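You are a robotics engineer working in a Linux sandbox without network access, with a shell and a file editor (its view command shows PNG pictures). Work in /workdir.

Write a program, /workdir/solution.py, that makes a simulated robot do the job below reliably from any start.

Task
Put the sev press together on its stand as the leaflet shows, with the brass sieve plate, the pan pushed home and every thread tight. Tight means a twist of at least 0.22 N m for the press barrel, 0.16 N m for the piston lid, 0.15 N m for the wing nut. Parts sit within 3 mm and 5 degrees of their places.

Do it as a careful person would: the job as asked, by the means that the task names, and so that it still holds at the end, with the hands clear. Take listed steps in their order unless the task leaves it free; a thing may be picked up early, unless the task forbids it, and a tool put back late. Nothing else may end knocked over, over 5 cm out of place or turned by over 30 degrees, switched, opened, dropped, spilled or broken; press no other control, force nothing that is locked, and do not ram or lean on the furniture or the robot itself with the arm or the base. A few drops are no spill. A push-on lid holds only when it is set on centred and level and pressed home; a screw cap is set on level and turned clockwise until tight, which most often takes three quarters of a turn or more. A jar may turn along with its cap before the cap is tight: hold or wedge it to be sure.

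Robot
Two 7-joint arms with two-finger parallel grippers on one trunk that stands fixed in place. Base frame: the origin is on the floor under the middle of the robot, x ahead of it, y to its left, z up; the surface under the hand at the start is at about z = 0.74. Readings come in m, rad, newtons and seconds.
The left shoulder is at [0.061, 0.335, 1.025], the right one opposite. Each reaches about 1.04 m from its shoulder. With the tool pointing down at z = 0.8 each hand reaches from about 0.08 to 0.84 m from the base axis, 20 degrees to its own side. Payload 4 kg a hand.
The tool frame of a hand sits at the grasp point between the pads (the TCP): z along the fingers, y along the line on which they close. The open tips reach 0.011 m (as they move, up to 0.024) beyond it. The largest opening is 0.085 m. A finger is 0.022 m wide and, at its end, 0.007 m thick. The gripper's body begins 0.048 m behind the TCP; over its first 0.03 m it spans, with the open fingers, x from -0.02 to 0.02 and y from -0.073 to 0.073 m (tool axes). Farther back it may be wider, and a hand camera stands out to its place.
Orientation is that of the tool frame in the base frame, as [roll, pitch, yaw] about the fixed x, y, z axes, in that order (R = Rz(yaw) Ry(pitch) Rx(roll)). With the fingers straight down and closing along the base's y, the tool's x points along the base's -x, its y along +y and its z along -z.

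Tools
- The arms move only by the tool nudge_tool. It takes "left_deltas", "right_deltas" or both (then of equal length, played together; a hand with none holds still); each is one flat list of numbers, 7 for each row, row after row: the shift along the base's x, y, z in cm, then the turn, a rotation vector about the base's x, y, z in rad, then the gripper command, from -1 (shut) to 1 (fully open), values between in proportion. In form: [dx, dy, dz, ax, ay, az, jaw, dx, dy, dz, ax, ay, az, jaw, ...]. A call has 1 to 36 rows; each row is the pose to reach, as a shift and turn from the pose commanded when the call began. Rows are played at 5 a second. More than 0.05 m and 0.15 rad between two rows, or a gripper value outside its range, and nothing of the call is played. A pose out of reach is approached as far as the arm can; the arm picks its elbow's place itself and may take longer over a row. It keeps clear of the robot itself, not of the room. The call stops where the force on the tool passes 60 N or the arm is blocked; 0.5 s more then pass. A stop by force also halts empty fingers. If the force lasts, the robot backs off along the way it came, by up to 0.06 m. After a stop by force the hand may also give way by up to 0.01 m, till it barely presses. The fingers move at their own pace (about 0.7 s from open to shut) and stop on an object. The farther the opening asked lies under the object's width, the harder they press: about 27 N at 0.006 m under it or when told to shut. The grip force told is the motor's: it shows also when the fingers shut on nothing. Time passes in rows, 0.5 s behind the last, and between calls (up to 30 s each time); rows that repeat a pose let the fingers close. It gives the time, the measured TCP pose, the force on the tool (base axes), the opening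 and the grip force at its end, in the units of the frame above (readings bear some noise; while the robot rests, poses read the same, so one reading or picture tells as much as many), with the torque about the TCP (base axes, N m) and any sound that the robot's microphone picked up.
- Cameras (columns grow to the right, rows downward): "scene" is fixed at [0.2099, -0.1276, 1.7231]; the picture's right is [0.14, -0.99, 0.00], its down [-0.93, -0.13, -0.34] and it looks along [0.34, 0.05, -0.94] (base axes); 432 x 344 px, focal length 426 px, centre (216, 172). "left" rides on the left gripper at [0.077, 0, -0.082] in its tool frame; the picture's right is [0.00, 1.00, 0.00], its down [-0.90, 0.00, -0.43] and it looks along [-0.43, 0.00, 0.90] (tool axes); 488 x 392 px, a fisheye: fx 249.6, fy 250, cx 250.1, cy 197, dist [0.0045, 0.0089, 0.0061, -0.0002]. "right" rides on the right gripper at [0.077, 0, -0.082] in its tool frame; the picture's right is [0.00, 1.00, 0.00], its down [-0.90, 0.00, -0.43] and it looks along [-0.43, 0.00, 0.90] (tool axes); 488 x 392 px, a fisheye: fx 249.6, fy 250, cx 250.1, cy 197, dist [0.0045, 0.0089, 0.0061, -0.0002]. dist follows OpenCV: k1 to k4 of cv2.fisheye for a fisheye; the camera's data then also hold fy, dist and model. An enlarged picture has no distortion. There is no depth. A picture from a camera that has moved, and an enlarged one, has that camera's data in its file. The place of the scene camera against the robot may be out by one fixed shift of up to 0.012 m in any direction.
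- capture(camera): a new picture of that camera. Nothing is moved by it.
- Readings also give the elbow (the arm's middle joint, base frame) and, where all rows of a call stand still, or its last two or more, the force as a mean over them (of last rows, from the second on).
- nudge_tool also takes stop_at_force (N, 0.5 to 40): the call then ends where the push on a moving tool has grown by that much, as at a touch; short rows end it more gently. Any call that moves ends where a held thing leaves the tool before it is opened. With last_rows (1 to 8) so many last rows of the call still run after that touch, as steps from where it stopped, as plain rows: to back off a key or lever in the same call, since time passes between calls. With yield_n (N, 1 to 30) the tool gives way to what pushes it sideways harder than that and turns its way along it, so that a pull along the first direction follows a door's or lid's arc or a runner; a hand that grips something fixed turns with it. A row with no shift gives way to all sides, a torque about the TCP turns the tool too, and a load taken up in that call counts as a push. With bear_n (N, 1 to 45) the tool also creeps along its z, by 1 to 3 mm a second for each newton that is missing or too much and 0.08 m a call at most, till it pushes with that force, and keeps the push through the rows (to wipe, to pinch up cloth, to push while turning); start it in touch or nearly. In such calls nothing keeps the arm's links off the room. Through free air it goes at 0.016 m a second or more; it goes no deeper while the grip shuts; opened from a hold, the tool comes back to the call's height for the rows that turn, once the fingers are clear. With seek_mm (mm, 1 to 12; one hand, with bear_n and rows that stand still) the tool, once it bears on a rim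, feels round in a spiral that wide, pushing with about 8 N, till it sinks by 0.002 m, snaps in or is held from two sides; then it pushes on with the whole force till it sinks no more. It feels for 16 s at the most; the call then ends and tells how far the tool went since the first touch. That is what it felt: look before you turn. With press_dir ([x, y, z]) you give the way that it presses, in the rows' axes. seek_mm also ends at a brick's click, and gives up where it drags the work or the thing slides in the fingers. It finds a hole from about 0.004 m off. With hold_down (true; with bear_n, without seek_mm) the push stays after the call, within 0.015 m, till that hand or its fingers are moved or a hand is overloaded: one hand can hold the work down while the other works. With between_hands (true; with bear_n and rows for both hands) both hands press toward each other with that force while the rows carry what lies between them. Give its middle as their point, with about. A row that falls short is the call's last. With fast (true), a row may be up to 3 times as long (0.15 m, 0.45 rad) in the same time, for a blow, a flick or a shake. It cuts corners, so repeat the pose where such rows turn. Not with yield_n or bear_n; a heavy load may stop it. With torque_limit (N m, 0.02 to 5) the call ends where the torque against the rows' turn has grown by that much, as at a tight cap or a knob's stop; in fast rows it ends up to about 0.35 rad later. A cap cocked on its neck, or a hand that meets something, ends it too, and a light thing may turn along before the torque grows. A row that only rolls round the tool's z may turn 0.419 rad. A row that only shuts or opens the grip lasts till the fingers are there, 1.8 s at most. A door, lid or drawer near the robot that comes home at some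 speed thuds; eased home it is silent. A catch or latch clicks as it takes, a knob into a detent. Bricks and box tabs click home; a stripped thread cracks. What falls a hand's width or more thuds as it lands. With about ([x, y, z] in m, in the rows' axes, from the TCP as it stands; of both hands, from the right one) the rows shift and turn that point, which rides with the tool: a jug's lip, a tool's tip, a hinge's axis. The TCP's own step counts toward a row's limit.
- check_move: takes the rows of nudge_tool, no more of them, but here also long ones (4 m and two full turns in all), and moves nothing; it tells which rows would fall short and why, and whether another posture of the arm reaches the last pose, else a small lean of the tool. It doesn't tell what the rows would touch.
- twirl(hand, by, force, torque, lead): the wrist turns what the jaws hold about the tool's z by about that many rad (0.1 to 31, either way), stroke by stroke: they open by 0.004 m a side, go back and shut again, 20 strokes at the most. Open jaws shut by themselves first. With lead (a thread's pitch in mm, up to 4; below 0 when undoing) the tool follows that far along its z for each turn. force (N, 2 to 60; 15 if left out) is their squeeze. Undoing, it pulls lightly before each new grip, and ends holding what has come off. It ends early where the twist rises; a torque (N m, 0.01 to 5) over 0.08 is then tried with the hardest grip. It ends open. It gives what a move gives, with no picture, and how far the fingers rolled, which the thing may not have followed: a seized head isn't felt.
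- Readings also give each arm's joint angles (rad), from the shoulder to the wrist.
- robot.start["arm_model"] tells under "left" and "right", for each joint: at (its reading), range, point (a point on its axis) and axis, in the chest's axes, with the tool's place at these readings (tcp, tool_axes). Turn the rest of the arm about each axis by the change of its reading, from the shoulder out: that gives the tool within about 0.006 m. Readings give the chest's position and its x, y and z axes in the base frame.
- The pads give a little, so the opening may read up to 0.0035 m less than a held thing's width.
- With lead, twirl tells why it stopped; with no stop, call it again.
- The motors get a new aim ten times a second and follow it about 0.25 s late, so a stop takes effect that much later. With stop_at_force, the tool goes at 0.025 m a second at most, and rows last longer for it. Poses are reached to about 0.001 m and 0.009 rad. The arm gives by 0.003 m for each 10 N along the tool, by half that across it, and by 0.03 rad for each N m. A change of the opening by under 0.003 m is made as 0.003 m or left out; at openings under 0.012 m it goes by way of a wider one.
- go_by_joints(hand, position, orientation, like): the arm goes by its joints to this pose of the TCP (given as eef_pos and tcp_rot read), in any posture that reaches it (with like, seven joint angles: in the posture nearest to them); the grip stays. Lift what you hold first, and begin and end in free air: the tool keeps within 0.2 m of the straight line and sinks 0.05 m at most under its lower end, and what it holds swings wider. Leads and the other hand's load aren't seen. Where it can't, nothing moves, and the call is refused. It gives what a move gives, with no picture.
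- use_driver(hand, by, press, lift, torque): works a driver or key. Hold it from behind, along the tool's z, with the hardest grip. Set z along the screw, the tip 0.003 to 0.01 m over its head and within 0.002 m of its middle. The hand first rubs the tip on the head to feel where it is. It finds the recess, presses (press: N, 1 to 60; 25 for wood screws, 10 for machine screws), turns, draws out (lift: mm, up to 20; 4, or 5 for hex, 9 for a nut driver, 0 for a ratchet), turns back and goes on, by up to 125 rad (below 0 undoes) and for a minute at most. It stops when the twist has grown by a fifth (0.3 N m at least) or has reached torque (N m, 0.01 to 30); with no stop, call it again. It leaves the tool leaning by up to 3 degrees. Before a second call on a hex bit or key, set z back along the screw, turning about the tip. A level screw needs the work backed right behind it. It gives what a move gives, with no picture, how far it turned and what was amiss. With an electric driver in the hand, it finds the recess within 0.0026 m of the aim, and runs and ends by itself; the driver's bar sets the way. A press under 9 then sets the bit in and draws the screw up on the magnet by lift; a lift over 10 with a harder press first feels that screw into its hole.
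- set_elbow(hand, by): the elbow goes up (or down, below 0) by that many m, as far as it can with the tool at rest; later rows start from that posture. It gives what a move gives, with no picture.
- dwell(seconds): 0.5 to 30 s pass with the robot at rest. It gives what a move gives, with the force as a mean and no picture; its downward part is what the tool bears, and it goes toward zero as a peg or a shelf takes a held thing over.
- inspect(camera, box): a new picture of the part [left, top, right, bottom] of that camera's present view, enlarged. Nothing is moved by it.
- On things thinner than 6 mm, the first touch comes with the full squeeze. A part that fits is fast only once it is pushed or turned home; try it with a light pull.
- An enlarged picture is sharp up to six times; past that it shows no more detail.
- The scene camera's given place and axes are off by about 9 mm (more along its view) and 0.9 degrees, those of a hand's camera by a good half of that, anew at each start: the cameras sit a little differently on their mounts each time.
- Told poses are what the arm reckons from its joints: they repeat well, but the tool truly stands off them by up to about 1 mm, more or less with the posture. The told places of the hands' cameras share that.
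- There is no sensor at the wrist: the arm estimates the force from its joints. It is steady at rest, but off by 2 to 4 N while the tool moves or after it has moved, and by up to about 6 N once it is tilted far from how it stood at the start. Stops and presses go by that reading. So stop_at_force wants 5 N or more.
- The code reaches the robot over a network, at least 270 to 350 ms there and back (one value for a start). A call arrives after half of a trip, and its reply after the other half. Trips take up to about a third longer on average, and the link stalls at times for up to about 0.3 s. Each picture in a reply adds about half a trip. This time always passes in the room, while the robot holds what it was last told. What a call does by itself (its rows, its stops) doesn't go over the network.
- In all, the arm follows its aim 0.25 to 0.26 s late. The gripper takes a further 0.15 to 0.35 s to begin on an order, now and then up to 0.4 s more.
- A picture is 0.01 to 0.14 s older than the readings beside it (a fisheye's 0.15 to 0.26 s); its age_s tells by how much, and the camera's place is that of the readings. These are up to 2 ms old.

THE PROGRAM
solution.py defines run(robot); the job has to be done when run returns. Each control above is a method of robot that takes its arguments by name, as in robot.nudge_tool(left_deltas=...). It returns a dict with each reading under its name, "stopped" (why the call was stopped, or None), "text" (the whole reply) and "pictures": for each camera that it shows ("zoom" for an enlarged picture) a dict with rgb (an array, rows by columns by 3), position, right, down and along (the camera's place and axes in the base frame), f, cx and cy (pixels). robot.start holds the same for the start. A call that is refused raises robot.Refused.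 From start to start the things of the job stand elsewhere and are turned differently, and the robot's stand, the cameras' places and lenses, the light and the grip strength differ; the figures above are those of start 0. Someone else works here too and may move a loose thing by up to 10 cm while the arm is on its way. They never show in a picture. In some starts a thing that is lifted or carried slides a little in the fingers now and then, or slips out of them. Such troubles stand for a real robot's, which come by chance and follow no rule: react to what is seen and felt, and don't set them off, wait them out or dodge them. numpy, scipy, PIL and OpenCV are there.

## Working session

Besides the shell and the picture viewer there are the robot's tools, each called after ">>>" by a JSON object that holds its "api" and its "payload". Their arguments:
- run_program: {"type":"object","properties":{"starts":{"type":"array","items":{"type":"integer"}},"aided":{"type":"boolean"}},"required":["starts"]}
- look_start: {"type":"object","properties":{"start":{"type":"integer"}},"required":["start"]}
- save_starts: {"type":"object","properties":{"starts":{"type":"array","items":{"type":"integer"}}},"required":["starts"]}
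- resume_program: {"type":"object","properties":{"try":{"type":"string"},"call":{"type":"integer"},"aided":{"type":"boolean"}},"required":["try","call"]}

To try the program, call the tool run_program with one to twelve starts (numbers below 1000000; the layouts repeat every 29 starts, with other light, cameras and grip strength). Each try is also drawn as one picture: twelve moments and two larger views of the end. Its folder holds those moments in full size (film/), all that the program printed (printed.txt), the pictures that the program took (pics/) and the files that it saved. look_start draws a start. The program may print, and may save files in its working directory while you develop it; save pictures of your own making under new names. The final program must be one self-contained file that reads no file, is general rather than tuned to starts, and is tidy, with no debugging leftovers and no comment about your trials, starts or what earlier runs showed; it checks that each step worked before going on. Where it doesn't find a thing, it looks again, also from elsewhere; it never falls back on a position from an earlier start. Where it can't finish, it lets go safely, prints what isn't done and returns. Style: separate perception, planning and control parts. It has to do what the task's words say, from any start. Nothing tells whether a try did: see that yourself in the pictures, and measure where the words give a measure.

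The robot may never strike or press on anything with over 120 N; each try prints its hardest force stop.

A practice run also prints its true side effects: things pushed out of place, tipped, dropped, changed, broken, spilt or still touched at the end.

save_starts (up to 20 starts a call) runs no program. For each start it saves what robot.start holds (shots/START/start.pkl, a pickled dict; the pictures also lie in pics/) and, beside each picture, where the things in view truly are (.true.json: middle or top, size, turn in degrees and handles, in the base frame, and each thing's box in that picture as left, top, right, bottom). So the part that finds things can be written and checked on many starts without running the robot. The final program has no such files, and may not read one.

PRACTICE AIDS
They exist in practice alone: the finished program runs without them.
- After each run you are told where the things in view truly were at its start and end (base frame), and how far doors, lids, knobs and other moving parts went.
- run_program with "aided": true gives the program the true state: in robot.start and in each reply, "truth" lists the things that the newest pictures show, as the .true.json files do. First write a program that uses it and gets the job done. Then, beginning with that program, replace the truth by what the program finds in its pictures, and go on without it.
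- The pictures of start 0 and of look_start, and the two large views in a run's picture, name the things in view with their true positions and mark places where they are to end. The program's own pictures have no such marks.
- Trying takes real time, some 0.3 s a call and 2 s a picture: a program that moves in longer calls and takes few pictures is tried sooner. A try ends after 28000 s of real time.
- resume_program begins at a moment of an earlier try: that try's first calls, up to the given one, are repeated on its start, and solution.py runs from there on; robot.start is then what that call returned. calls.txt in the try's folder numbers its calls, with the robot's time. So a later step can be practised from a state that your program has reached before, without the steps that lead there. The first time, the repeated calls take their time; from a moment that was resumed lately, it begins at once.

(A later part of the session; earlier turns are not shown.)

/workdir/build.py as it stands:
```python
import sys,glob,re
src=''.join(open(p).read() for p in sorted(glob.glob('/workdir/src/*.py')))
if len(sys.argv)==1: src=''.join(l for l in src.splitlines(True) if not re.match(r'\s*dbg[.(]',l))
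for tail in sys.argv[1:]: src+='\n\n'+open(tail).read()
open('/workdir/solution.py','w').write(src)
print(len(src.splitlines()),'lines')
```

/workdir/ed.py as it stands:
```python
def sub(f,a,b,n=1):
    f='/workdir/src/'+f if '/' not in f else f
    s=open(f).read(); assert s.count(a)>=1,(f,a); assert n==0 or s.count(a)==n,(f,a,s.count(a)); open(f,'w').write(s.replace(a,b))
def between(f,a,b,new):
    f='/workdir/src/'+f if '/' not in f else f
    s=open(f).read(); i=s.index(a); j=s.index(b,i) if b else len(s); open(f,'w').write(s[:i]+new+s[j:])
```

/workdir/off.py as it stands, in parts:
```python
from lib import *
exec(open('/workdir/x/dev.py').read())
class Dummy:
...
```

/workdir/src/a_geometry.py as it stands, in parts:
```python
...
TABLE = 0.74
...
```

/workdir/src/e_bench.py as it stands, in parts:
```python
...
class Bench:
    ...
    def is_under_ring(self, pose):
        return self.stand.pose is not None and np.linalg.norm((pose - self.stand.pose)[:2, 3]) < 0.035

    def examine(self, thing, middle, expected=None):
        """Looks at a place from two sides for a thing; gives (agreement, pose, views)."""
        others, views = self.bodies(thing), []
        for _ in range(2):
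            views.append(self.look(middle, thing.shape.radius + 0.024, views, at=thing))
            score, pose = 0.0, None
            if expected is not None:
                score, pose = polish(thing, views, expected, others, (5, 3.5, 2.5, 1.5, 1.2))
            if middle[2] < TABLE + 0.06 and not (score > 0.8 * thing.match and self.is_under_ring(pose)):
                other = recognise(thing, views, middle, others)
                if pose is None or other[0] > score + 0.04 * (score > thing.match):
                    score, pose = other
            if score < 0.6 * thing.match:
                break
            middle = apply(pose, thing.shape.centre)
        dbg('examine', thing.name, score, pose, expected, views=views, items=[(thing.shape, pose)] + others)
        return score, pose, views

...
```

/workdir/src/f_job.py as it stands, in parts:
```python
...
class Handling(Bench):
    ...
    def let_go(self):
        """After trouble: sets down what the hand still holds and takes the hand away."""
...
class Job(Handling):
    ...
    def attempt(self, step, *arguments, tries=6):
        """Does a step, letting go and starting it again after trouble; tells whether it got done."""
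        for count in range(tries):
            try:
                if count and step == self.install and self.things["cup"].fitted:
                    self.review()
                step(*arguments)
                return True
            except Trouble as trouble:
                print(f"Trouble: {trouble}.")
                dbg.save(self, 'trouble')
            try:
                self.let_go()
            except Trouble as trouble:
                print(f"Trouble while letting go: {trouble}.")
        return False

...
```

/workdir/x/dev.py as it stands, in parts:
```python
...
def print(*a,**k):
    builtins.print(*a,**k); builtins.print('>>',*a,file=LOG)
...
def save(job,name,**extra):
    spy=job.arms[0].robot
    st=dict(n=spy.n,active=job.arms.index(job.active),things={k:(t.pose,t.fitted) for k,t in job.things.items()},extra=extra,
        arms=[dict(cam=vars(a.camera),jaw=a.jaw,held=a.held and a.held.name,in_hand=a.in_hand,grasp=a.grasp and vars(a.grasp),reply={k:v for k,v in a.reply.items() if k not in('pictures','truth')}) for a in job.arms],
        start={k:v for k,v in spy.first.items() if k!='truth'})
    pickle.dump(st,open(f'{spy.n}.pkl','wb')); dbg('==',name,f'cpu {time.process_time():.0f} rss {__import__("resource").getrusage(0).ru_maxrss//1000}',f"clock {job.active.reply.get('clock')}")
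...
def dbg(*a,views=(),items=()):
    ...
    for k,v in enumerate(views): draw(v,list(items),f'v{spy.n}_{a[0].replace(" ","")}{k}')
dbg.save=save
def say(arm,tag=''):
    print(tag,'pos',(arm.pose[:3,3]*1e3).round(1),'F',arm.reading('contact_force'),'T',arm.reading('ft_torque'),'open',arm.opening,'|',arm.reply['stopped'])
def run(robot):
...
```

```bash
cd /workdir; cat runs/043_start17/log.txt | tail -20; cat runs/043_start17/printed.txt | tail -30; cat src/b_view.py
```

```text
55 examine pan 0.51 at[797 322 771] tilt0 yaw-178 err[0 0 0] T0,-88
59 examine cup 0.66 at[661 304 761] tilt0 yaw169 err[ 0 -1 -1] T0,-11
63 examine sieve plate 0.76 at[748 204 759] tilt0 yaw8 err[ 0 -1  0] T0,-88
67 examine slot plate 0.75 at[823 207 759] tilt0 yaw23 err[ 0 -1  0] T0,-88
71 examine barrel 0.0mm
  File "solution.py", line 2460, in run
    job=fresh(robot); job.work(); save(job,'end')
                      ~~~~~~~~^^
  File "solution.py", line 2377, in work
    if self.stand.pose is not None or self.attempt(self.take_stock, tries=2):
                                      ~~~~~~~~~~~~^^^^^^^^^^^^^^^^^^^^^^^^^^
  File "solution.py", line 2347, in attempt
    step(*arguments)
    ~~~~^^^^^^^^^^^^
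  File "solution.py", line 1808, in take_stock
    self.find(thing)
    ~~~~~~~~~^^^^^^^
  File "solution.py", line 1862, in find
    best = max(best, self.examine(thing, apply(guess, thing.shape.centre)), key=lambda fit: fit[0])
                     ~~~~~~~~~~~~^^^^^^^^^^^^^^^^^^^^^^^^^^^^^^^^^^^^^^^^^
  File "solution.py", line 1833, in examine
    dbg('examine', thing.name, score, pose, expected, views=views, items=[(thing.shape, pose)] + others)
    ~~~^^^^^^^^^^^^^^^^^^^^^^^^^^^^^^^^^^^^^^^^^^^^^^^^^^^^^^^^^^^^^^^^^^^^^^^^^^^^^^^^^^^^^^^^^^^^^^^^^
  File "solution.py", line 2455, in dbg
    for k,v in enumerate(views): draw(v,list(items),f'v{spy.n}_{a[0].replace(" ","")}{k}')
                                 ~~~~^^^^^^^^^^^^^^^^^^^^^^^^^^^^^^^^^^^^^^^^^^^^^^^^^^^^^
  File "solution.py", line 2434, in draw
    e=shape.seen_from(apply(inverse(pose),view.eye))
                            ~~~~~~~^^^^^^
  File "solution.py", line 57, in inverse
    return pose_of(pose[:3, :3].T, -pose[:3, :3].T @ pose[:3, 3])
                   ~~~~^^^^^^^^
TypeError: 'NoneType' object is not subscriptable
# ======================================================================================
# Perception
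# ======================================================================================

LOOSE = (0.01, 0.01, 0.01, 0.3, 0.3, 0.3)
FLAT = (0.01, 0.01, 0.01, 0.003, 0.003, 0.2)
RESTING = (0.01, 0.01, 0.001, 0.01, 0.01, 0.2)
STILL = (0.001, 0.001, 0.0003, 0.003, 0.003, 0.01)


class Camera:
    """What has been learnt about one camera: its offset on its mount, how its told place differs
    from what the tool's readings give, and its colour cast."""

    def __init__(self):
        self.offset = np.eye(4)
        self.drift = np.zeros(3)
        self.count = 0
        self.gains = np.ones(3, np.float32)

    def compare(self, picture, tool):
        self.count += 1
        self.drift += (apply(tool, MOUNT[:3, 3]) - picture["position"] - self.drift) / self.count

    def balance(self, rgb):
        """Takes the pale table top, which fills most of the picture, as grey."""
        pixels = cv2.blur(rgb, (5, 5))[::3, ::3].reshape(-1, 3).astype(np.float32) + 1
        pixels = pixels[pixels.min(axis=1) > np.percentile(pixels.min(axis=1), 60)]
        tint = np.median(pixels / pixels.mean(axis=1, keepdims=True), axis=0)
        self.gains = (1 / tint).astype(np.float32)


def ramp(values, low, high):
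    return np.clip((values - low) / (high - low), 0, 1)


class View:
    """One picture with its camera's pose, its material maps and the fingers that block it."""

    def __init__(self, picture, camera, opening=None):
        axes = np.column_stack([picture[name] for name in ("right", "down", "along")])
        self.told = pose_of(Rotation.from_matrix(axes).as_matrix(), picture["position"])
        self.camera = camera
        self.blockers = [] if opening is None else [(finger_shape(opening), self.tool)]
        self.focal = np.array([picture["f"], picture.get("fy", picture["f"])])
        self.middle = np.array([picture["cx"], picture["cy"]]) - 0.5
        self.lens = picture["dist"] if picture.get("model") == "fisheye" else None
        self.raw = picture["rgb"]
        self.size = np.array(self.raw.shape[1::-1])

    @property
    def rgb(self):
        return self.raw.astype(np.float32) / 255 * self.camera.gains

    @property
    def pose(self):
        return shift(*self.camera.drift) @ self.told @ self.camera.offset

    @property
    def tool(self):
        """The tool's pose when the picture was taken; it is steadier than the readings."""
        return shift(*self.camera.drift) @ self.told @ inverse(MOUNT)

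    @property
    def eye(self):
        return self.pose[:3, 3]

    def project(self, points):
        local = apply(inverse(self.pose), points)
        if self.lens is None:
            return local[..., :2] / np.maximum(local[..., 2:], 1e-3) * self.focal + self.middle
        spread = np.linalg.norm(local[..., :2], axis=-1, keepdims=True)
        angle = np.arctan2(spread, local[..., 2:])
        bent = angle * (1 + sum(k * angle ** (2 * n + 2) for n, k in enumerate(self.lens)))
        return unit(local[..., :2]) * bent * self.focal + self.middle

    def inside(self, pixels, margin=3):
        within = np.all((pixels >= margin) & (pixels <= self.size - 1 - margin), axis=-1)
        if self.lens is not None:
            within &= np.linalg.norm(pixels - self.size / 2, axis=-1) < 0.54 * self.size[0]
        return within

    def sees(self, points, others=()):
        """Which points lie in the picture and are not hidden by the hand or by other bodies."""
        visible = self.inside(self.project(points))
        for shape, pose in self.blockers + list(others):
            back = inverse(pose)
            eye = apply(back, self.eye)
            rays = apply(back, points[visible]) - eye
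            depth = np.linalg.norm(rays, axis=1)
            visible[visible] = shape.entry(eye, rays / depth[:, None]) > depth - 1.5 * MM
        return visible

    def pixels_per_metre(self, point):
        return self.focal[0] / np.linalg.norm(point - self.eye)

    def share(self, material):
        """How much each pixel's colour looks like the material, from 0 to 1."""
        red, green, blue = cv2.split(cv2.GaussianBlur(self.rgb, (0, 0), 0.8) + 0.02)
        yellow = (green - blue) / (green + blue)
        warm = (red - green) / (red + green)
        if material == BRASS:
            matt = ramp(yellow, 0.26, 0.38) * ramp(warm, 0.42, 0.34)
            shine = ramp(yellow, 0.05, 0.10) * ramp(warm, 0.055, 0.03) * ramp(green, 0.7, 0.85)
            return np.maximum(matt, shine) * ramp(warm, -0.08, -0.04)
        if material == GREEN:
            return ramp(-warm, 0.06, 0.13) * ramp(yellow, -0.03, 0.02)
        if material == RED:
            return ramp(warm - yellow, 0.06, 0.13) * ramp(warm, 0.1, 0.16)
        if material == WOOD:
            return ramp(yellow, 0.05, 0.10) * ramp(yellow, 0.38, 0.26) * ramp(warm, 0.03, 0.08)
        if material == BLACK:
            return ramp(red + green + blue, 0.9, 0.6) * ramp(np.hypot(yellow, warm), 0.25, 0.15)
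        return ramp(np.hypot(yellow, warm), 0.12, 0.07)

    @functools.lru_cache(maxsize=10)
    def slopes(self, blur):
        """Brightness and colour gradients at a blur, relative to the local brightness."""
        mix = np.array([[0.3, 0.55, 0.15], [1.2, -1.2, 0], [0.5, 0.7, -1.2]], np.float32)
        image = cv2.GaussianBlur(self.rgb @ mix.T, (0, 0), blur)
        light = cv2.GaussianBlur(image[..., 0], (0, 0), 2 * blur)[..., None] + 0.1
        gain = 2.5 * math.hypot(blur, 1.0) / 8 / light
        return [cv2.Sobel(image, -1, *order) * gain for order in ((1, 0), (0, 1))]

    @functools.lru_cache(maxsize=8)
    def ridges(self, blur):
        """Edge strength from 0 to 1 for each of six directions across the edge."""
        gx, gy = self.slopes(blur)
        response = np.array([edge_response(gx, gy, *level(angle)[:2].astype(np.float32))
                             for angle in np.arange(6) * np.pi / 6])
        return response / (response + 0.15)


def blur_step(blur):
    """The nearest of a few blurs, so that the gradients can be used again."""
    return float(2 ** (np.round(2 * np.log2(max(blur, 1.0))) / 2))


def edge_response(gx, gy, nx, ny):
    """How much stronger the gradient is along the direction n than across it."""
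    return np.sqrt(np.maximum(((gx * nx + gy * ny) ** 2 - (gy * nx - gx * ny) ** 2).sum(axis=-1), 0))


def sample(image, pixels):
    pixels = pixels.astype(np.float32)
    return cv2.remap(image, pixels[..., 0], pixels[..., 1], cv2.INTER_LINEAR,
                     borderMode=cv2.BORDER_REPLICATE)


@dataclass
class Matches:
    """Picture edges found beside a shape's edges: how far across each lies and how well it suits."""
    view: View
    edges: Edges
    local: np.ndarray
    across: np.ndarray
    offsets: np.ndarray
    strength: np.ndarray

    def residuals(self, pose, width):
        """Per sample: the remaining gap to the picture's edge, and the weight of that gap."""
        moved = apply(inverse(self.view.pose) @ pose, self.edges.points) - self.local
        gaps = self.offsets - np.sum(moved * self.across, axis=1, keepdims=True)
        likely = self.strength * np.exp(-0.5 * (gaps / width) ** 2)
        total = likely.sum(axis=1)
        weight = total / (total + 0.15) * np.where(self.edges.contour, 1.0, 0.35)
        return (likely * gaps).sum(axis=1) / np.maximum(total, 1e-9), weight

    def jacobian(self, pose, pivot):
        """How the gaps close as the shape shifts and turns about a pivot (base axes)."""
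        across = self.across @ self.view.pose[:3, :3].T
        return np.hstack([across, np.cross(apply(pose, self.edges.points) - pivot, across)])


def colour_step(material, inner, outer):
    """How well the colours on both sides of an outline suit a thing of this material."""
    if material in (STEEL, PAPER):
        return 0.15 + inner * (0.85 - 0.3 * outer)
    return 0.2 + 0.8 * np.maximum(inner - outer, 0)


def match_edges(view, shape, pose, reach, others=(), every=1):
    """Searches the picture across each visible edge of the shape, up to reach on either side."""
    edges = shape.seen_from(apply(inverse(pose), view.eye), every)
    edges = edges.take(view.sees(apply(pose, edges.points), others))
    if len(edges.points) < 4:
        return None
    points, across = apply(pose, edges.points), edges.across @ pose[:3, :3].T
    scale = view.pixels_per_metre(points.mean(axis=0))
    blur = max(1.0, reach * scale / 9)
    count = max(4, int(reach * scale / (0.7 * blur)))
    steps = np.linspace(-1, 1, 2 * count + 1) * max(reach, 3 / scale)
    pixels = view.project(points[:, None] + steps[:, None] * across[:, None])
    along = view.project(points + MM * unit(np.cross(across, points - view.eye))) - pixels[:, count]
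    tx, ty = unit(along).T[:, :, None, None]
    gx, gy = (sample(slope, pixels) for slope in view.slopes(blur_step(blur)))
    response = edge_response(gx, gy, -ty, tx)
    strength = response / (response + 0.15) * (response > 0.04) * view.inside(pixels)
    for material in np.unique(edges.material):
        rows = edges.material == material
        share = np.pad(sample(view.share(material), pixels[rows]), ((0, 0), (3, 3)), mode="edge")
        inner, outer = share[:, :-6], share[:, 6:]
        strength[rows] *= np.where(edges.outline[rows, None], colour_step(material, inner, outer), 0.5)
    left, middle, right = response[:, :-2], response[:, 1:-1], response[:, 2:]
    peaks = strength[:, 1:-1] * ((middle > left) & (middle >= right))
    between = 0.5 * (left - right) / np.minimum(left - 2 * middle + right, -1e-6)
    offsets = steps[1:-1] + np.clip(between, -0.5, 0.5) * (steps[1] - steps[0])
    best = np.argsort(-peaks, axis=1)[:, :4]
    back = inverse(view.pose)
    return Matches(view, edges, apply(back, points), across @ back[:3, :3].T,
                   np.take_along_axis(offsets, best, 1), np.take_along_axis(peaks, best, 1))


def stepped(pose, step, pivot):
    return shift(*step[:3]) @ turn(step[3:], pivot) @ pose


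def refine(shape, pose, views, reaches, others=(), spread=LOOSE, axes=np.eye(3), cameras=(), anchors=()):
    """Fits a pose to the edges in the views, searching up to each reach (mm) in turn.

    spread tells how far the pose may be off along and about the axes. The given cameras' offsets
    are fitted too; anchors are (view, shape, pose) of bodies whose places are known.
    """
    size = 6 + 6 * len(cameras)
    frame = np.kron(np.eye(2), axes)
    prior = np.diag(np.tile([0.01] * 3 + [0.015] * 3, size // 6) ** -2.0)
    prior[:6, :6] = frame @ np.diag(np.asarray(spread, float) ** -2) @ frame.T
    moved = np.zeros(size)
    for reach in np.array(reaches) * MM:
        every = 1 + int(reach / shape.step / 2)
        found = [(match_edges(view, shape, pose, reach, others, every), None) for view in views]
        found += [(match_edges(view, body, place, reach), place) for view, body, place in anchors]
        for width in (reach / 2, reach / 3, reach / 4):
            pivot = apply(pose, shape.centre)
            normal, pull = prior.copy(), -prior @ moved
            for matches, place in found:
                if matches is None:
                    continue
                gaps, weights = matches.residuals(pose if place is None else place, width)
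                weights *= 60 / max(len(gaps), 60) / (width ** 2 + (0.3 * MM) ** 2)
                rows = np.zeros((len(gaps), size))
                if place is None:
                    rows[:, :6] = matches.jacobian(pose, pivot)
                if matches.view.camera in cameras:
                    first = 6 + 6 * cameras.index(matches.view.camera)
                    rows[:, first:first + 6] = -np.hstack([matches.across, np.cross(matches.local, matches.across)])
                normal += rows.T @ (rows * weights[:, None])
                pull += rows.T @ (gaps * weights)
            step = np.linalg.solve(normal, pull)
            moved += step
            pose = stepped(pose, step[:6], pivot)
            for camera, part in zip(cameras, step[6:].reshape(-1, 6)):
                camera.offset = camera.offset @ stepped(np.eye(4), part, np.zeros(3))
    return pose


def agreement(shape, pose, views, others=(), width=0.7 * MM):
    """How much of the shape's visible outline the views bear out, from 0 to 1."""
    scores = []
    for view in views:
        matches = match_edges(view, shape, pose, 2 * width, others)
        if matches is not None and matches.edges.outline.sum() >= 6:
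            best = (matches.strength * np.exp(-0.5 * (matches.offsets / width) ** 2)).max(axis=1)
            weights = np.where(matches.edges.outline, 1.0, 0.15)
            scores.append(np.average(best, weights=weights))
    return float(np.prod(scores) ** (1 / len(scores))) if scores else 0.0


@functools.lru_cache(maxsize=None)
def outline_from(shape, direction):
    edges = shape.seen_from(shape.centre + max(0.27, 2 * shape.radius) * unit(direction))
    chosen = np.flatnonzero(edges.outline)
    return edges.take(chosen[np.linspace(0, len(chosen) - 1, 64).astype(int)])


def scan(view, shape, poses, offsets, cell):
    """Scores the outline at each pose, shifted by each offset; also gives the share in sight."""
    eyes = [apply(inverse(pose), view.eye) - shape.centre for pose in poses]
    outlines = [outline_from(shape, tuple(np.round(6 * unit(eye)))) for eye in eyes]
    points = np.vstack([apply(pose, edges.points) for pose, edges in zip(poses, outlines)])
    across = np.vstack([edges.across @ pose[:3, :3].T for pose, edges in zip(poses, outlines)])
    materials = np.concatenate([edges.material for edges in outlines])
    visible = view.sees(points)
    blur = blur_step(0.6 * cell * view.pixels_per_metre(apply(poses[0], shape.centre)))
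    scores = np.zeros((len(points), len(offsets)), np.float32)
    for material in np.unique(materials[visible]):
        rows = visible & (materials == material)
        pixels = view.project(points[rows])
        rates = np.stack([view.project(points[rows] + MM * axis) - pixels for axis in (X, Y, Z)], axis=1) / MM
        outward = (view.project(points[rows] + cell * across[rows]) - pixels).astype(np.float32)
        places = (pixels[:, None] + offsets @ rates).astype(np.float32)
        ridges = view.ridges(blur)
        sector = np.round(np.arctan2(outward[:, 1], outward[:, 0]) * 6 / np.pi).astype(int) % 6
        column, row = np.moveaxis(np.clip(np.round(places), 0, view.size - 1).astype(int), -1, 0)
        inner, outer = (sample(view.share(material), places + side * outward[:, None]) for side in (-1, 1))
        scores[rows] = ridges[sector[:, None], row, column] * colour_step(material, inner, outer)
    return scores.reshape(len(poses), -1, len(offsets)).mean(axis=1), visible.reshape(len(poses), -1).mean(axis=1)


def best_places(shape, poses, views, offsets, cell):
    """Each pose at its best offset, as (score, pose), best first."""
    places, batch = [], 1 + 6000 // len(offsets)
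    for first in range(0, len(poses), batch):
        some = poses[first:first + batch]
        scans = [scan(view, shape, some, offsets, cell) for view in views]
        totals = sum(scores for scores, _ in scans) / (sum(seen for _, seen in scans)[:, None] + 0.15)
        places += [(float(total.max()), shift(*offsets[total.argmax()]) @ pose) for total, pose in zip(totals, some)]
    return sorted(places, key=lambda place: -place[0])


def grid(radius, cell, heights=None):
    line = np.arange(-int(radius / cell), int(radius / cell) + 1) * cell
    return np.array(list(itertools.product(line, line, line if heights is None else heights)))


def search(thing, views, middle, radius, cell, heights, count):
    """The best few distinct resting poses of a thing round a point, as (score, pose)."""
    poses = []
    for rest, turns in thing.rests:
        steps = max(1, int(turns * thing.shape.radius * 2 * np.pi / (3 * cell))) if turns else 1
        poses += [shift(*middle[:2], TABLE) @ turn(Z * 2 * np.pi * turns * k / steps) @ rest for k in range(steps)]
    found = []
    for score, pose in best_places(thing.shape, poses, views, grid(radius, cell, heights), cell):
        if len(found) < count and all(thing.turn_between(pose, other) > 0.45 for _, other in found):
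            found.append((score, pose))
    return found


def tipped(thing, views, pose, cell):
    """The best pose among those tipped a little from the given one."""
    centre = apply(pose, thing.shape.centre)
    poses = [turn(rotvec, centre) @ pose for rotvec in grid(0.35, 0.17, (-0.12, 0, 0.12))]
    return best_places(thing.shape, poses, views, grid(3.5 * cell, cell), cell)[0][1]


def sightings(thing, views, area, others=()):
    """Likely poses of a thing in overview pictures of an area (two corners), best first. Each
    square of the area is searched in the two views that show it best, past the other bodies."""
    cell = float(np.clip(thing.shape.radius / 15, 0.002, 0.005))
    line = np.arange(-1, 1, 0.004 / (0.03 + thing.shape.radius)) * (0.03 + thing.shape.radius)
    patch = np.array(list(itertools.product(line, line, [0])))
    found = []
    for x, y in itertools.product(*(np.arange(low + 0.03, high + 0.03, 0.06) for low, high in zip(*area))):
        middle = np.array([x, y, TABLE + 0.015])
        ring = middle + 0.05 * np.array([level(angle) for angle in range(6)])
        ranked = sorted(views, key=lambda view: -view.sees(ring).sum() ** 2 * view.pixels_per_metre(middle))
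        for view in ranked[:2 if thing.lift else 1]:
            pixels = view.project(middle + patch)[None]
            traces = sample(view.share(thing.colour), pixels) * sample(view.ridges(1.0).max(axis=0), pixels)
            if view.sees(ring).sum() >= 3 and view.sees(middle + patch[traces[0] > 0.25], others).sum() >= 3:
                found += [(score, pose) for score, pose in search(thing, [view], middle, 0.032, cell, [thing.lift / 2], 1)
                          if share_in_sight((thing.shape, pose), view, others) > 0.5]
    kept = []
    for score, pose in sorted(found, key=lambda entry: -entry[0]):
        centre = apply(pose, thing.shape.centre)
        if all(np.linalg.norm(centre - apply(other, thing.shape.centre)) > 0.03 for other in kept):
            kept.append(pose)
    return kept


def laid_flat(thing, pose):
    """The nearest pose in which the thing rests flat, or None if it is well off all of them."""
    ups = [rest[2, :3] for rest, _ in thing.rests]
    if not thing.folds:
        ups = [turn(Z * (heading(pose[2]) - heading(up)))[:3, :3] @ up for up in ups]
    tilt = min((swing(pose[:3, :3] @ up, Z) for up in ups), key=np.linalg.norm)
    return turn(tilt, apply(pose, thing.shape.centre)) @ pose if np.linalg.norm(tilt) < 0.12 else None


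def polish(thing, views, pose, others=(), reaches=(2.5, 1.5, 1.2)):
    """Refines a pose, taking it as flat unless a tilt fits clearly better; gives (agreement, pose)."""
    width = 0.7 * MM + thing.shape.radius / 150
    free = refine(thing.shape, pose, views, reaches, others, LOOSE if thing.lift else RESTING)
    fits = [(agreement(thing.shape, free, views, others, width), free)]
    for start in (pose, free) if thing.lift else ():
        flat = laid_flat(thing, start)
        if flat is not None:
            flat = refine(thing.shape, flat, views, reaches, others, FLAT)
            fits.append((agreement(thing.shape, flat, views, others, width) + 0.03, flat))
    return max(fits, key=lambda fit: fit[0])


def recognise(thing, views, middle, others=(), radius=0.016):
    """The pose near a point that fits close views best, as (agreement, pose)."""
    cell = float(np.clip(thing.shape.radius / 20, 0.0015, 0.005))
    heights = np.linspace(0, thing.lift, 1 + round(thing.lift / 0.005))
    reaches = (3 * cell / MM, 2 * cell / MM, 2.5, 1.5, 1.2)
    poses = [pose for _, pose in search(thing, views, middle, radius, cell, heights, 6 if thing.lift else 2)]
    if thing.lift:
        poses += [tipped(thing, views, pose, cell) for pose in poses]
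    fits = [polish(thing, views, pose, others, reaches) for pose in poses]
    return max(((score * (1 - 2 * buried((thing.shape, pose), others)), pose) for score, pose in fits),
               key=lambda fit: fit[0])


def buried(body, others):
    """The share of a body that would lie well inside the table or the others, hollows included."""
    points = apply(body[1], body[0].probes)
    depths = [shape.distance(apply(inverse(pose), points), filled=True) for shape, pose in others]
    return float(np.mean(np.min([points[:, 2] - TABLE + 0.002, *depths], axis=0) < -0.002))


def knurl_balance(pose, views):
    """How much more ribbed the barrel's upper half is than its lower half, as a logarithm."""
    ribbing = np.full(2, 1e-4)
    for view in views:
        angles = heading(apply(inverse(pose), view.eye)) + np.linspace(-1, 1, 100)
        ring = 25 * np.array([level(angle) for angle in angles])
        for k, low in enumerate((23, 42)):
            points = apply(pose, (ring + np.linspace(low, low + 10, 12)[:, None, None] * Z) * MM)
            line = np.log(sample(view.rgb[..., 1], view.project(points)).mean(axis=0) + 0.05)
            ribs = line - np.convolve(np.pad(line, 4, mode="edge"), np.ones(9) / 9, "valid")
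            ribbing[k] += np.median(np.abs(ribs))
    return float(np.log(ribbing[1] / ribbing[0]))


def find_leaflet(shape, views):
    """The pose of the leaflet, which stands at the back of the table and faces the robot."""
    poses = [shift(x, y, TABLE) @ turn(Z * yaw) for x in np.arange(0.7, 1.0, 0.06)
             for y in np.arange(-0.18, 0.2, 0.06) for yaw in np.linspace(-0.2, 0.2, 9)]
    best = best_places(shape, poses, views, grid(0.031, 0.006, [0]), 0.006)[:4]
    fits = [refine(shape, pose, views, (15, 10, 6, 4), spread=RESTING) for _, pose in best]
    return max(((agreement(shape, pose, views, width=0.003), pose) for pose in fits), key=lambda fit: fit[0])


def fit_camera(stand, views, middle, camera, pads):
    """Fits a camera's offset and the stand's pose to views of the stand; gives (agreement, pose)."""
    camera.offset = np.eye(4)
    pose = search(stand, views, middle, 0.025, 0.007, [0], 1)[0][1]
    for reaches, tilt in (((16, 12, 9, 6, 4, 3), 0.01), ((2, 1.5, 1, 1), 0.005)):
        pose = refine(stand.shape, pose, views, reaches, spread=(0.01, 0.01, 0.001, tilt, tilt, 0.2),
                      cameras=[camera], anchors=pads)
    return agreement(stand.shape, pose, views), pose


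def settled(shape, pose, supports):
    """The pose moved up or down onto the table or a support, if it is within 3 mm of resting."""
    points = apply(pose, shape.probes)
    ground = np.full(len(points), TABLE)
    for support, place in supports:
        local = apply(inverse(place), points)
        for prism in support.prisms:
            over = prism.distance(local * [1, 1, 0] + (prism.z[1] - 2 * MM) * Z) < -1.5 * MM
            ground[over] = np.maximum(ground[over], place[2, 3] + prism.z[1])
    gap = (points[:, 2] - ground).min()
    return shift(z=-gap) @ pose if abs(gap) < 0.003 else pose


def overlaps(body, others):
    """Whether a body takes up much the same place as one of the others."""
    points = apply(body[1], body[0].probes)
    return any(np.mean(shape.distance(apply(inverse(pose), points), filled=True) < 0.005) > 0.5
               for shape, pose in others)


def share_in_sight(body, view, others):
    shape, pose = body
    edges = shape.seen_from(apply(inverse(pose), view.eye), 3)
    return view.sees(apply(pose, edges.points), others).mean()


def held_pose(shape, expected, view, others):
    """The pose of a thing between the fingers, as (agreement, pose); unless the view shows
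    clearly otherwise, it is taken to lie near the expected one."""
    axes = view.tool[:3, :3]
    near = refine(shape, expected, [view], (3, 2, 1.5, 1, 1), others, (0.001, 0.0005, 0.001, 0.01, 0.03, 0.02), axes)
    far = refine(shape, expected, [view], (8, 5, 3, 2, 1.5, 1), others, (0.005, 0.001, 0.005, 0.02, 0.2, 0.05), axes)
    near, far = ((agreement(shape, pose, [view], others), pose) for pose in (near, far))
    return far if far[0] > 1.2 * near[0] else near


def square_turn(lid, views):
    """The turn about the lid's axis that brings its model's square onto the real one: that in
    which brightness changes most evenly across the square's upper and lower edges."""
    along, across = np.meshgrid(np.linspace(-3.2, 3.2, 17), np.linspace(2.7, 4.9, 12))
    angles = np.radians(np.arange(360))
    scores = np.zeros(len(angles))
    for view, height in itertools.product(views, (58, 67.4)):
        light = np.log(cv2.GaussianBlur(view.rgb[..., 1], (0, 0), 1.0) + 0.2)
        strip = np.stack([across, along, np.full_like(along, height)], axis=-1) * MM
        for k, angle in enumerate(angles):
            steps = np.diff(sample(light, view.project(apply(lid @ turn(Z * angle), strip))), axis=0)
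            scores[k] += np.sum(np.mean(np.sign(steps) * np.sqrt(np.abs(steps)), axis=1) ** 2)
    return angles[np.argmax(scores.reshape(4, -1).sum(axis=0))]


def press_lean(stand, parts, views):
    """The turn about the cup's lugs by which the bodies that stand on the cup lean, and how well
    the views agree with it; the parts are given upright."""
    def fit(angle):
        lean = turn(stand[:3, 1] * angle, apply(stand, 0.066 * Z))
        bodies = [(shape, lean @ pose) for shape, pose in parts]
        scores = [agreement(*body, views, bodies[:k] + bodies[k + 1:], 1.2 * MM) for k, body in enumerate(bodies)]
        return np.mean(scores), lean

    return max(map(fit, np.radians(np.arange(-10, 10.1, 0.5))), key=lambda entry: entry[0])


def hidden_share(eye, point, radius, bodies):
    """How much of a level disc round a point the bodies hide from an eye."""
    targets = point + radius * np.array([level(angle) for angle in range(6)])
    hidden = np.zeros(len(targets), bool)
    for shape, pose in bodies:
        start, ends = apply(inverse(pose), eye), apply(inverse(pose), targets)
        hidden |= shape.entry(start, unit(ends - start)) < np.linalg.norm(ends - start, axis=1) - 0.01
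    return hidden.mean()
```

```bash
cd /workdir; python - <<'E'
from ed import *
sub('src/e_bench.py',"""            if middle[2] < TABLE + 0.06 and not (score > 0.8 * thing.match and self.is_under_ring(pose)):
""","""            on_press = pose is not None and self.is_under_ring(pose)
            if not (on_press and (score > 0.8 * thing.match or middle[2] > TABLE + 0.06)):
""")
E
grep -n "is_under_ring" src/*; cat src/c_tasks.py
```

```text
src/e_bench.py:144:    def is_under_ring(self, pose):
src/e_bench.py:155:            on_press = pose is not None and self.is_under_ring(pose)
SLANTS = (35, 45, 55, 65, 90, 115, 125, 135, 145, 180)
APPROACH = 0.045
SPOTS = list(itertools.product((0.35, 0.40, 0.45), 0.08 * np.arange(-5, 6)))
BEST_SPOT = np.array([0.40, 0.0])
ASIDE = -1


@dataclass
class Pinch:
    """A family of pinches (mm, degrees): the heading of the closing line, the width along it and a
    point on it; the tool's leans about it; how far the tips may reach past the point; the greatest
    lean with which the part can be fitted. In a grounded pinch the tips have to touch the floor."""
    bearing: float
    width: float
    point: tuple
    leans: tuple
    depths: tuple
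    fit_lean: float = -1
    cost: float = 0.0
    grounded: bool = False


PINCHES = {
    "pan": [Pinch(0, 3.4, (51.7, 0, 32), (0, 15, 30), (12, 8, 4), 30)],
    "cup": [Pinch(90, 58.1, (0, 0, 19), (0, 15, 30), (6, 4, 2), 30),
            Pinch(65, 58.1, (0, 0, 19), (0, 15), (6, 4), 15, 0.3),
            Pinch(115, 58.1, (0, 0, 19), (0, 15), (6, 4), 15, 0.3),
            Pinch(90, 58.1, (0, 0, 13), SLANTS, (8, 4), cost=0.3)],
    "sieve plate": [Pinch(0, 49.4, (0, 0, 1.35), (0, 12, 24), (3.5, 2.6), 24),
                    Pinch(0, 49.4, (0, 0, 1.35), (0,), (0.7,), 0, 1.0, grounded=True)],
    "barrel": [Pinch(0, 50.0, (0, 0, 55), (0,), (16, 8), 0),
               Pinch(0, 50.0, (0, 0, 40), SLANTS, (12, 6)),
               Pinch(0, 50.0, (0, 0, 58), SLANTS[:5], (10,), cost=0.4),
               Pinch(0, 50.0, (0, 0, 20), SLANTS[2:], (10,), cost=0.4)],
    "lid": [Pinch(0, 59.4, (0, 0, 17), (0,), (3,), 0),
            Pinch(0, 59.4, (0, 0, 13.6), SLANTS, (10, 7, 4))],
    "crank": [Pinch(90, 19.6, (0, 0, 5.5), (0, 15, 30), (3.5, 1.5, -0.5), 30),
              Pinch(0, 17.4, (62, 0, 23), (0, *SLANTS), (7, 4), cost=0.3),
              Pinch(90, 17.4, (62, 0, 23), (0, 20), (10,), cost=0.5)],
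    "wing nut": [Pinch(0, 35.6, (0, 0, 13), (0, 15), (9, 5), 15),
                 Pinch(0, 35.6, (0, 0, 14), (45, 135, 150, 180), (5,), cost=0.5),
                 Pinch(0, 35.4, (0, 0, 15), (120,), (3.5,), grounded=True),
                 *[Pinch(roll, 35.4, (0, 0, 15), (80, 90), (6,), grounded=True) for roll in (0, 8, -8, 16, -16)]],
}


@dataclass(eq=False)
class Grasp:
    """A pinch: the tool's pose in the thing's frame and the width between the pads. A rough one
    serves only to put the thing aside, as the thing may turn in the fingers."""
    tool: np.ndarray
    width: float
    cost: float
    fits: bool = False
    grounded: bool = False
    rough: bool = False


def contact_length(shape, tool, width):
    """The length over which the shorter of the two pads touches the shape, were it a little off."""
    x, y, z = apply(inverse(tool), shape.points).T
    under = (np.abs(x) < 0.010) & (np.abs(tip_reach(width) - 0.0195 - z) < 0.018)
    touches = [under & (side * y > width / 2 - 0.8 * MM) for side in (1, -1)]
    return min(np.hypot(np.ptp(x[touch]), np.ptp(z[touch])) if touch.any() else 0.0 for touch in touches)


def fingers_clear(shape, tool, width):
    return gap_between((finger_shape(width + 0.004), tool), (shape, np.eye(4)), MM) > 0.6 * MM


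@functools.lru_cache(maxsize=None)
def grasps_of(thing):
    grasps = []
    for pinch in PINCHES[thing.name]:
        bearing, width = np.radians(pinch.bearing), pinch.width * MM
        for lean, depth in itertools.product({side * lean for lean in pinch.leans for side in (1, -1)}, pinch.depths):
            tool = (shift(*np.array(pinch.point) * MM) @ turn(level(bearing) * np.radians(lean))
                    @ turn(Z * (bearing + np.pi / 2)) @ DOWN @ shift(z=depth * MM - tip_reach(width)))
            length = 5 * MM if pinch.grounded else contact_length(thing.shape, tool, width)
            if length > 1.2 * MM and fingers_clear(thing.shape, tool, width):
                fits = abs(lean) <= pinch.fit_lean
                cost = pinch.cost + 2 * MM / length + 0.025 * (max(pinch.depths) - depth) + 0.01 * abs(lean) * fits
                for side in (tool, tool @ turn(Z * np.pi)):
                    blocks_view = fits and apply(inverse(side), thing.shape.centre)[0] > 0.015 and thing.name == "crank"
                    grasps.append(Grasp(side, width, cost + 0.6 * blocks_view, fits, pinch.grounded))
    return grasps


def rough_grasps(thing):
    """Pinches from above for a thing as it lies, the better the more squarely the pads meet it."""
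    points = apply(thing.pose, thing.shape.points) - thing.centre
    grasps = []
    for bearing, lean in itertools.product(np.arange(18) * np.pi / 18, (0, 0.3, -0.3)):
        axes = turn(Z * bearing) @ DOWN @ turn(Y * lean)
        x, y, z = (points @ axes[:3, :3]).T
        found = []
        for offset, tip in itertools.product(np.arange(x.min(), x.max(), 0.003),
                                             np.arange(z.max() - MM, z.min() + 0.004, -0.002)):
            firm = (np.abs(x - offset) < 0.0095) & (z < tip - 0.002) & (z > tip - 0.035)
            near = (np.abs(x - offset) < 0.0125) & (z < tip + MM)
            if firm.sum() < 8 or np.ptp(y[near]) > WIDEST - 0.012:
                continue
            pads = [np.column_stack([x, z])[firm & (side * y > (side * y[firm]).max() - 0.7 * MM)] for side in (1, -1)]
            skew = np.linalg.norm(pads[0][:, None] - pads[1], axis=-1).min() / max(np.ptp(y[firm]), MM)
            margin = tip - max(pad[:, 1].min() for pad in pads)
            slope = np.ptp(y[near]) - np.ptp(y[firm])
            cost = 3 * skew + 150 * slope + 25 * abs(offset) + 0.003 / min(margin, 0.01)
            if cost < 3:
                found.append((cost, offset, tip, (y[near].max() + y[near].min()) / 2, np.ptp(y[near])))
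        for cost, offset, tip, middle, width in sorted(found)[:6]:
            tool = inverse(thing.pose) @ shift(*thing.centre) @ axes @ shift(offset, middle, tip - tip_reach(width))
            if fingers_clear(thing.shape, tool, width):
                grasps += [Grasp(tool @ turn(Z * flip), width, 0.5 + cost, rough=True) for flip in (0, np.pi)]
    return grasps


@dataclass
class Move:
    """Which arm takes a thing, how, and the poses along which the thing is then set down."""
    arm: object
    grasp: Grasp
    source: np.ndarray
    opening: float
    way: np.ndarray
    cost: float


def posture_cost(kinematics, tools, width, back=APPROACH, least_slack=0.002):
    """What it costs to have the tool at each pose and to back off from it: infinite out of reach
    or in the table."""
    slack = np.minimum(kinematics.slack(tools), kinematics.slack(tools @ shift(z=-back)) + 0.003)
    lowest = (tools[..., 2, :3] @ hand_shape(width).corners.T).min(axis=-1) + tools[..., 2, 3]
    cost = (12 * np.maximum(0.03 - slack, 0) + 0.04 * np.abs(kinematics.roll(tools))
            + 0.6 * (1 + tools[..., 2, 2]) ** 2 + 0.5 * np.abs(tools[..., 2, 1]))
    return np.where((slack > least_slack) & (lowest > TABLE + 0.4 * MM), cost, np.inf)


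def stroke_cost(kinematics, strokes, width, least_slack=0.002):
    """The same for rows of poses, which count as infinite where the wrist would have to unwind."""
    smooth = np.abs(np.diff(kinematics.roll(strokes), axis=1)).max(axis=1) < 2
    return np.where(smooth, posture_cost(kinematics, strokes, width, 0.0, least_slack).max(axis=1), np.inf)


@dataclass
class Surroundings:
    """What a hand has to mind: floors, which the fingers may come very near, and other obstacles."""
    arms: list
    floors: list
    obstacles: list

    def crowding(self, arm, tools, opening):
        """What it costs to have the hand at these poses: infinite where it is too near to things."""
        hands = [(hand_shape(opening), tool) for tool in tools]
        forearms = [arm.kinematics.forearm(tools[k]) for k in {0, len(tools) - 1}]
        parked = [(hand_shape(WIDEST), other.rest) for other in self.arms if other is not arm]
        gap = 3 * clearance(hands, self.floors, 0.003)
        gap = clearance(hands, self.obstacles + parked, gap, floor=0)
        gap = clearance(forearms, self.floors + self.obstacles + parked, gap + 0.006) - 0.006
        return 1.5 * (1 - gap / 0.009) ** 2 if gap > 1.2 * MM else np.inf

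    def best_stroke(self, strokes, opening, prices=0.0):
        """The arm and the row of tool poses that suit best, or None."""
        strokes = np.array(strokes)
        options = [(cost, arm, stroke) for arm in self.arms
                   for cost, stroke in zip(stroke_cost(arm.kinematics, strokes, opening, -0.003) + prices, strokes)]
        least, best = np.inf, None
        for cost, arm, stroke in sorted(options, key=lambda option: option[0]):
            if cost < least:
                cost += self.crowding(arm, stroke, opening)
                if cost < least:
                    least, best = cost, (arm, stroke)
        return best

    def free_spots(self, radius):
        disc = Shape([tube(radius / MM, (1, 90), PAPER)], 8.0)
        spots = [shift(*spot, TABLE) for spot in SPOTS]
        return [spot for spot in spots if clearance([(disc, spot)], self.floors + self.obstacles, floor=0) > 0]


def rested(shape, pose):
    """The pose into which a thing rocks when it is let go on the table."""
    if pose[2, 2] > 0.5:
        pose = turn(swing(pose[:3, 2], Z), pose[:3, 3]) @ pose
    return shift(z=TABLE - shape.lowest(pose)) @ pose


class Planner:
    """Finds how to bring one thing to its seat, setting it down on the way where it must.

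    Each of the ways is a row of poses that ends at the seat. stops counts the set-downs of a plan;
    with ASIDE the thing is merely put on a free spot as it lies.
    """

    def __init__(self, thing, room, ways=()):
        self.thing, self.room, self.ways = thing, room, np.array(ways)
        self.known = {}

    def next_move(self):
        """The first move of the shortest plan, and how often that plan sets the thing down."""
        for stops in range(4 if self.seat_in_reach() else 0):
            move = self.move(self.thing.pose, stops)
            if move:
                return move, stops
        return None, None

    def seat_in_reach(self):
        return len(self.ways) and any(self.recall(self.delivery, arm, grasp, 0)[1] is not None
                                      for arm in self.room.arms for grasp in grasps_of(self.thing) if grasp.fits)

    def recall(self, method, *arguments):
        key = (method.__name__, *(a.tobytes() if isinstance(a, np.ndarray) else a for a in arguments))
            self.known[key] = method(*arguments)

    def stagings(self, stops, bearing):
        """Ways down onto free spots of the table: upright at the last stop, also lying before. A thing
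        that rights itself may be let go tipped about the pinch, which runs along the bearing."""
        tilts = sorted({0.0, self.thing.rock, -self.thing.rock}, key=abs)
        upright = [turn(X * tilt) @ turn(-Z * bearing) for tilt in tilts]
        lying = [turn(X * np.pi / 2), turn(-X * np.pi / 2)]
        as_now = [pose_of(twin[:3, :3]) for twin in self.thing.twins(self.thing.pose)[:self.thing.folds or 1]]
        rests = {ASIDE: [pose_of(self.thing.pose[:3, :3])], 1: upright}.get(stops, upright + lying)
        rests = [rest @ shift(*-self.thing.shape.centre) for rest in rests + as_now * (stops > 1 and self.thing.rock > 0)]
        poses = [spot @ turn(Z * k * np.pi / 6) @ shift(z=-self.thing.shape.lowest(rest)) @ rest
                 for rest in rests for spot in self.room.free_spots(self.thing.shape.radius + 0.03) for k in range(12)]
        return np.array([[shift(z=0.025) @ pose, pose] for pose in poses]).reshape(-1, 2, 4, 4)

    def access(self, arm, grasp, pose, outward=(0.0, 0.015, 0.03, APPROACH)):
        """The cost and the opening with which the hand can come at, or leave, the thing."""
        tool = pose @ grasp.tool
        best, closed = (np.inf, None), self.room.crowding(arm, [tool], grasp.width)
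        for extra, penalty in ((0.022, 0.0), (0.013, 0.15), (0.008, 0.5)):
            if closed + penalty < best[0]:
                opening = min(grasp.width + extra, WIDEST)
                cost = self.room.crowding(arm, [tool @ shift(z=-back) for back in outward], opening)
                best = min(best, (max(cost, closed) + penalty, opening), key=lambda entry: entry[0])
        return best

    def way_costs(self, arm, grasp, stops):
        bearing = round(wrap(heading(grasp.tool[:, 1]), np.pi), 2) if self.thing.rock and stops > 0 else 0
        ways = self.recall(self.stagings, stops, bearing) if stops else self.ways
        tools = ways @ grasp.tool
        tools = np.concatenate([tools, tools[:, -1:] @ shift(z=-min(APPROACH, self.thing.shape.radius))], axis=1)
        prices = 0.5 * np.linalg.norm(ways[:, -1, :2, 3] - BEST_SPOT, axis=1) + 0.5 * np.abs(np.prod(ways[:, -1, 2, 1:3], axis=1))
        return ways, stroke_cost(arm.kinematics, tools, grasp.width) + prices * (stops != 0)

    def delivery(self, arm, grasp, stops):
        """The cost and the way of setting the thing down from this grasp so that the plan can go on."""
        ways, costs = self.recall(self.way_costs, arm, grasp, stops)
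        best = (np.inf, None)
        for k in np.argsort(costs)[:40]:
            if costs[k] >= best[0] - 0.25:
                break
            cost = costs[k] + max(self.room.crowding(arm, ways[k] @ grasp.tool, grasp.width),
                                  self.access(arm, grasp, ways[k][-1], (0.0, APPROACH))[0])
            if cost < best[0] and stops > 0:
                onward = self.recall(self.move, rested(self.thing.shape, ways[k][-1]), stops - 1)
                cost = cost + 0.1 * onward.cost if onward else np.inf
            best = min(best, (cost, ways[k]), key=lambda entry: entry[0])
        return best

    def move(self, pose, stops):
        """The cheapest move from this pose in a plan with so many stops, or None."""
        sources = pose[None] if stops == ASIDE else self.thing.twins(pose)
        grasps = rough_grasps(self.thing) if stops == ASIDE else grasps_of(self.thing)
        options = []
        for arm, grasp in itertools.product(self.room.arms, grasps):
            if stops or grasp.fits:
                tools = sources @ grasp.tool
                costs = posture_cost(arm.kinematics, tools, grasp.width) + grasp.cost
                if grasp.grounded:
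                    costs[(np.abs(tools[:, 2, 1]) > 0.08) | (tools[:, 2, 2] > -0.95)] = np.inf
                if np.isfinite(costs).any():
                    onward = self.recall(self.way_costs, arm, grasp, stops)[1].min(initial=np.inf)
                    options += [(cost + onward, cost, arm, grasp, source) for cost, source in zip(costs, sources)]
        best = None
        for bound, cost, arm, grasp, source in sorted(options, key=lambda option: option[0]):
            limit = best.cost - 0.15 if best else np.inf
            if bound >= limit:
                break
            access, opening = self.recall(self.access, arm, grasp, source)
            if bound + access < limit:
                onward, way = self.recall(self.delivery, arm, grasp, stops)
                if cost + access + onward < limit:
                    best = Move(arm, grasp, source, opening, way, cost + access + onward)
        return best


@dataclass
class Seat:
    """Where a part goes, in mm over its base's origin: at the end, when it is merely set on, and
    when it is lined up above; with the turns (degrees) in which it may go on."""
    base: str
    final: float
    stop: float
    hover: float
    turns: tuple = tuple(range(0, 360, 15))


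SEATS = {"cup": Seat("stand", 56.3, 56.3, 86, (90, 270)),
         "sieve plate": Seat("cup", 8, 31, 40),
         "barrel": Seat("cup", 10.5, 17, 36),
         "lid": Seat("barrel", 57.3, 63.3, 87.5),
         "crank": Seat("lid", 58, 58, 93, (0, 90, 180, 270)),
         "wing nut": Seat("lid", 69, 75, 87)}
PAN_HOME = shift(0.008, 0, 0.0075)
HIGHEST_WORK = 0.245


def ways_down(seat, base):
    return [[base @ shift(z=height * MM) @ turn(Z * np.radians(angle)) for height in (seat.hover, seat.stop)]
            for angle in seat.turns]


def along_lugs(ways, stand):
    """Of the crank's ways, those that leave it near the line of the cup's lugs, where its weight
    does least to tip the press."""
    return [way for way in ways if abs(way[-1][:3, 0] @ stand[:3, 1]) > 0.68]


def pan_ways(pan, stand, others):
    """Clear ways in under the ring, from level to nose first, that end a little short of home."""
    ways = []
    for pitch in np.radians((0, 18, 35)):
        outside = 50 + 18 * np.sin(pitch)
        noses = ((outside, 82, 1), (outside, 13, 1), (25, 12.5, 0.9), (0, 10.5, 0.62), (-25, 9.5, 0.28), (-32, 9, 0))
        way = [stand @ shift(x * MM, 0, z * MM) @ turn(-Y * pitch * share) @ shift(0.05) for x, z, share in noses]
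        if clearance([(pan, pose) for pose in way], others) > 0.002:
            ways.append(way)
    return ways


def pushes(home):
    """Strokes in which the side of the shut fingers pushes the pan home by its tab."""
    strokes = []
    for lean, tilt, flip in itertools.product((0, 0.17, 0.35), (0, 0.3, -0.3), (0, np.pi)):
        below = 0.016 if lean or tilt else 0.032
        tool = (shift(0.0534, 0, 0.042) @ turn(-Y * lean) @ turn(X * tilt, (0, 0, -0.008))
                @ shift(0.011, 0, tip_reach(0) - below) @ turn(Z * flip) @ DOWN)
        strokes.append([home @ shift(x, 0, z) @ tool for x, z in ((0.02, 0.04), (0.02, 0), (0, 0))])
    return strokes


def plunges(place, height, opening, back, leans=(0,)):
    """Strokes that bring the fingertips down the axis of a place to a height, in any turn."""
    tools = [place @ shift(z=height) @ turn(Z * angle) @ DOWN @ turn(Y * lean) @ shift(z=-tip_reach(opening))
             for angle in np.arange(12) * np.pi / 6 for lean in leans]
    return [[tool @ shift(z=-back), tool] for tool in tools]


def stand_shift(stand, arms, others, enough):
    """A short clear slide of the stand that brings its top well into reach; zero if there is
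    enough slack already."""
    def slack(step):
        tool = shift(*(stand.pose[:3, 3] + step + HIGHEST_WORK * Z)) @ DOWN
        return min(0.012, max(arm.kinematics.slack(tool, any_roll=True) for arm in arms))

    stay = np.zeros(3)
    steps = [length * level(np.pi + angle) for length in (0.02, 0.03, 0.04, 0.049)
             for angle in (0, 0.15, -0.15, 0.3, -0.3, 0.45, -0.45, 0.7, -0.7, 1.0, -1.0)]
    room = min(0.005, clearance([stand.body], others, floor=0) - MM)
    steps = [step for step in steps if slack(stay) < min(enough, slack(step))
             and clearance([(stand.shape, shift(*step) @ stand.pose)], others, floor=0) > room]
    return max(steps, key=slack, default=stay)


def drags(stand, step):
    """Strokes that take the stand by its ring and slide it, and prices for how they would twist it."""
    strokes, prices = [], []
    for angle, flip in itertools.product(np.radians((0, 25, -25, 180, 155, -155)), (1, -1)):
        tool = stand @ shift(*(0.0362 * level(angle) + 0.076 * Z)) @ turn(Z * (angle + flip * np.pi / 2)) @ DOWN
        strokes.append([shift(z=0.04) @ tool, tool, shift(*step) @ tool])
        prices.append(20 * abs(np.cross(tool[:3, 3] - apply(stand, 0.02 * X), unit(step))[2]))
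    return strokes, np.array(prices)
```

```bash
cd /workdir; python - <<'E'
from ed import *
sub('src/f_job.py',"""            except Trouble as trouble:
                print(f"Trouble: {trouble}.")
                dbg.save(self, 'trouble')
            try:
                self.let_go()
            except Trouble as trouble:
                print(f"Trouble while letting go: {trouble}.")
""","""            except Exception as trouble:
                print(f"Trouble: {trouble}.")
                dbg.fault(trouble)
                dbg.save(self, 'trouble')
            try:
                self.let_go()
            except Exception as trouble:
                print(f"Trouble while letting go: {trouble}.")
                dbg.fault(trouble)
""")
sub('x/dev.py',"dbg.save=save\n","dbg.save=save\ndbg.fault=lambda t: isinstance(t,Trouble) or print('FAULT',traceback.format_exc())\n")
E
python build.py x/dev.py; cat lg.py
```

```text
2464 lines
import sys,re,glob
run=sys.argv[1]; ctx=int(sys.argv[2]) if len(sys.argv)>2 else 2
for f in sorted(glob.glob(f'runs/{run}*/log.txt'),key=lambda f:int(f.split('start')[1].split('/')[0])):
    L=open(f).read().splitlines(); keep=set()
    for i,l in enumerate(L):
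        if l.startswith('>>') and 'assembled' not in l: keep|=set(range(max(0,i-ctx),i+1))
        if re.match(r'\d+ (MOVED|short|seek|drag) ',l) and not ('wing nut' in l and re.search(r'tilt 2\d 0',l)): keep.add(i)
    print('#####',f.split('/')[1],L[-1][:80])
    last=-1
    for i in sorted(keep):
        if '== ' in L[i] and 'trouble' not in L[i]: continue
        print(('' if i==last+1 else '- ')+L[i][:150]); last=i
```

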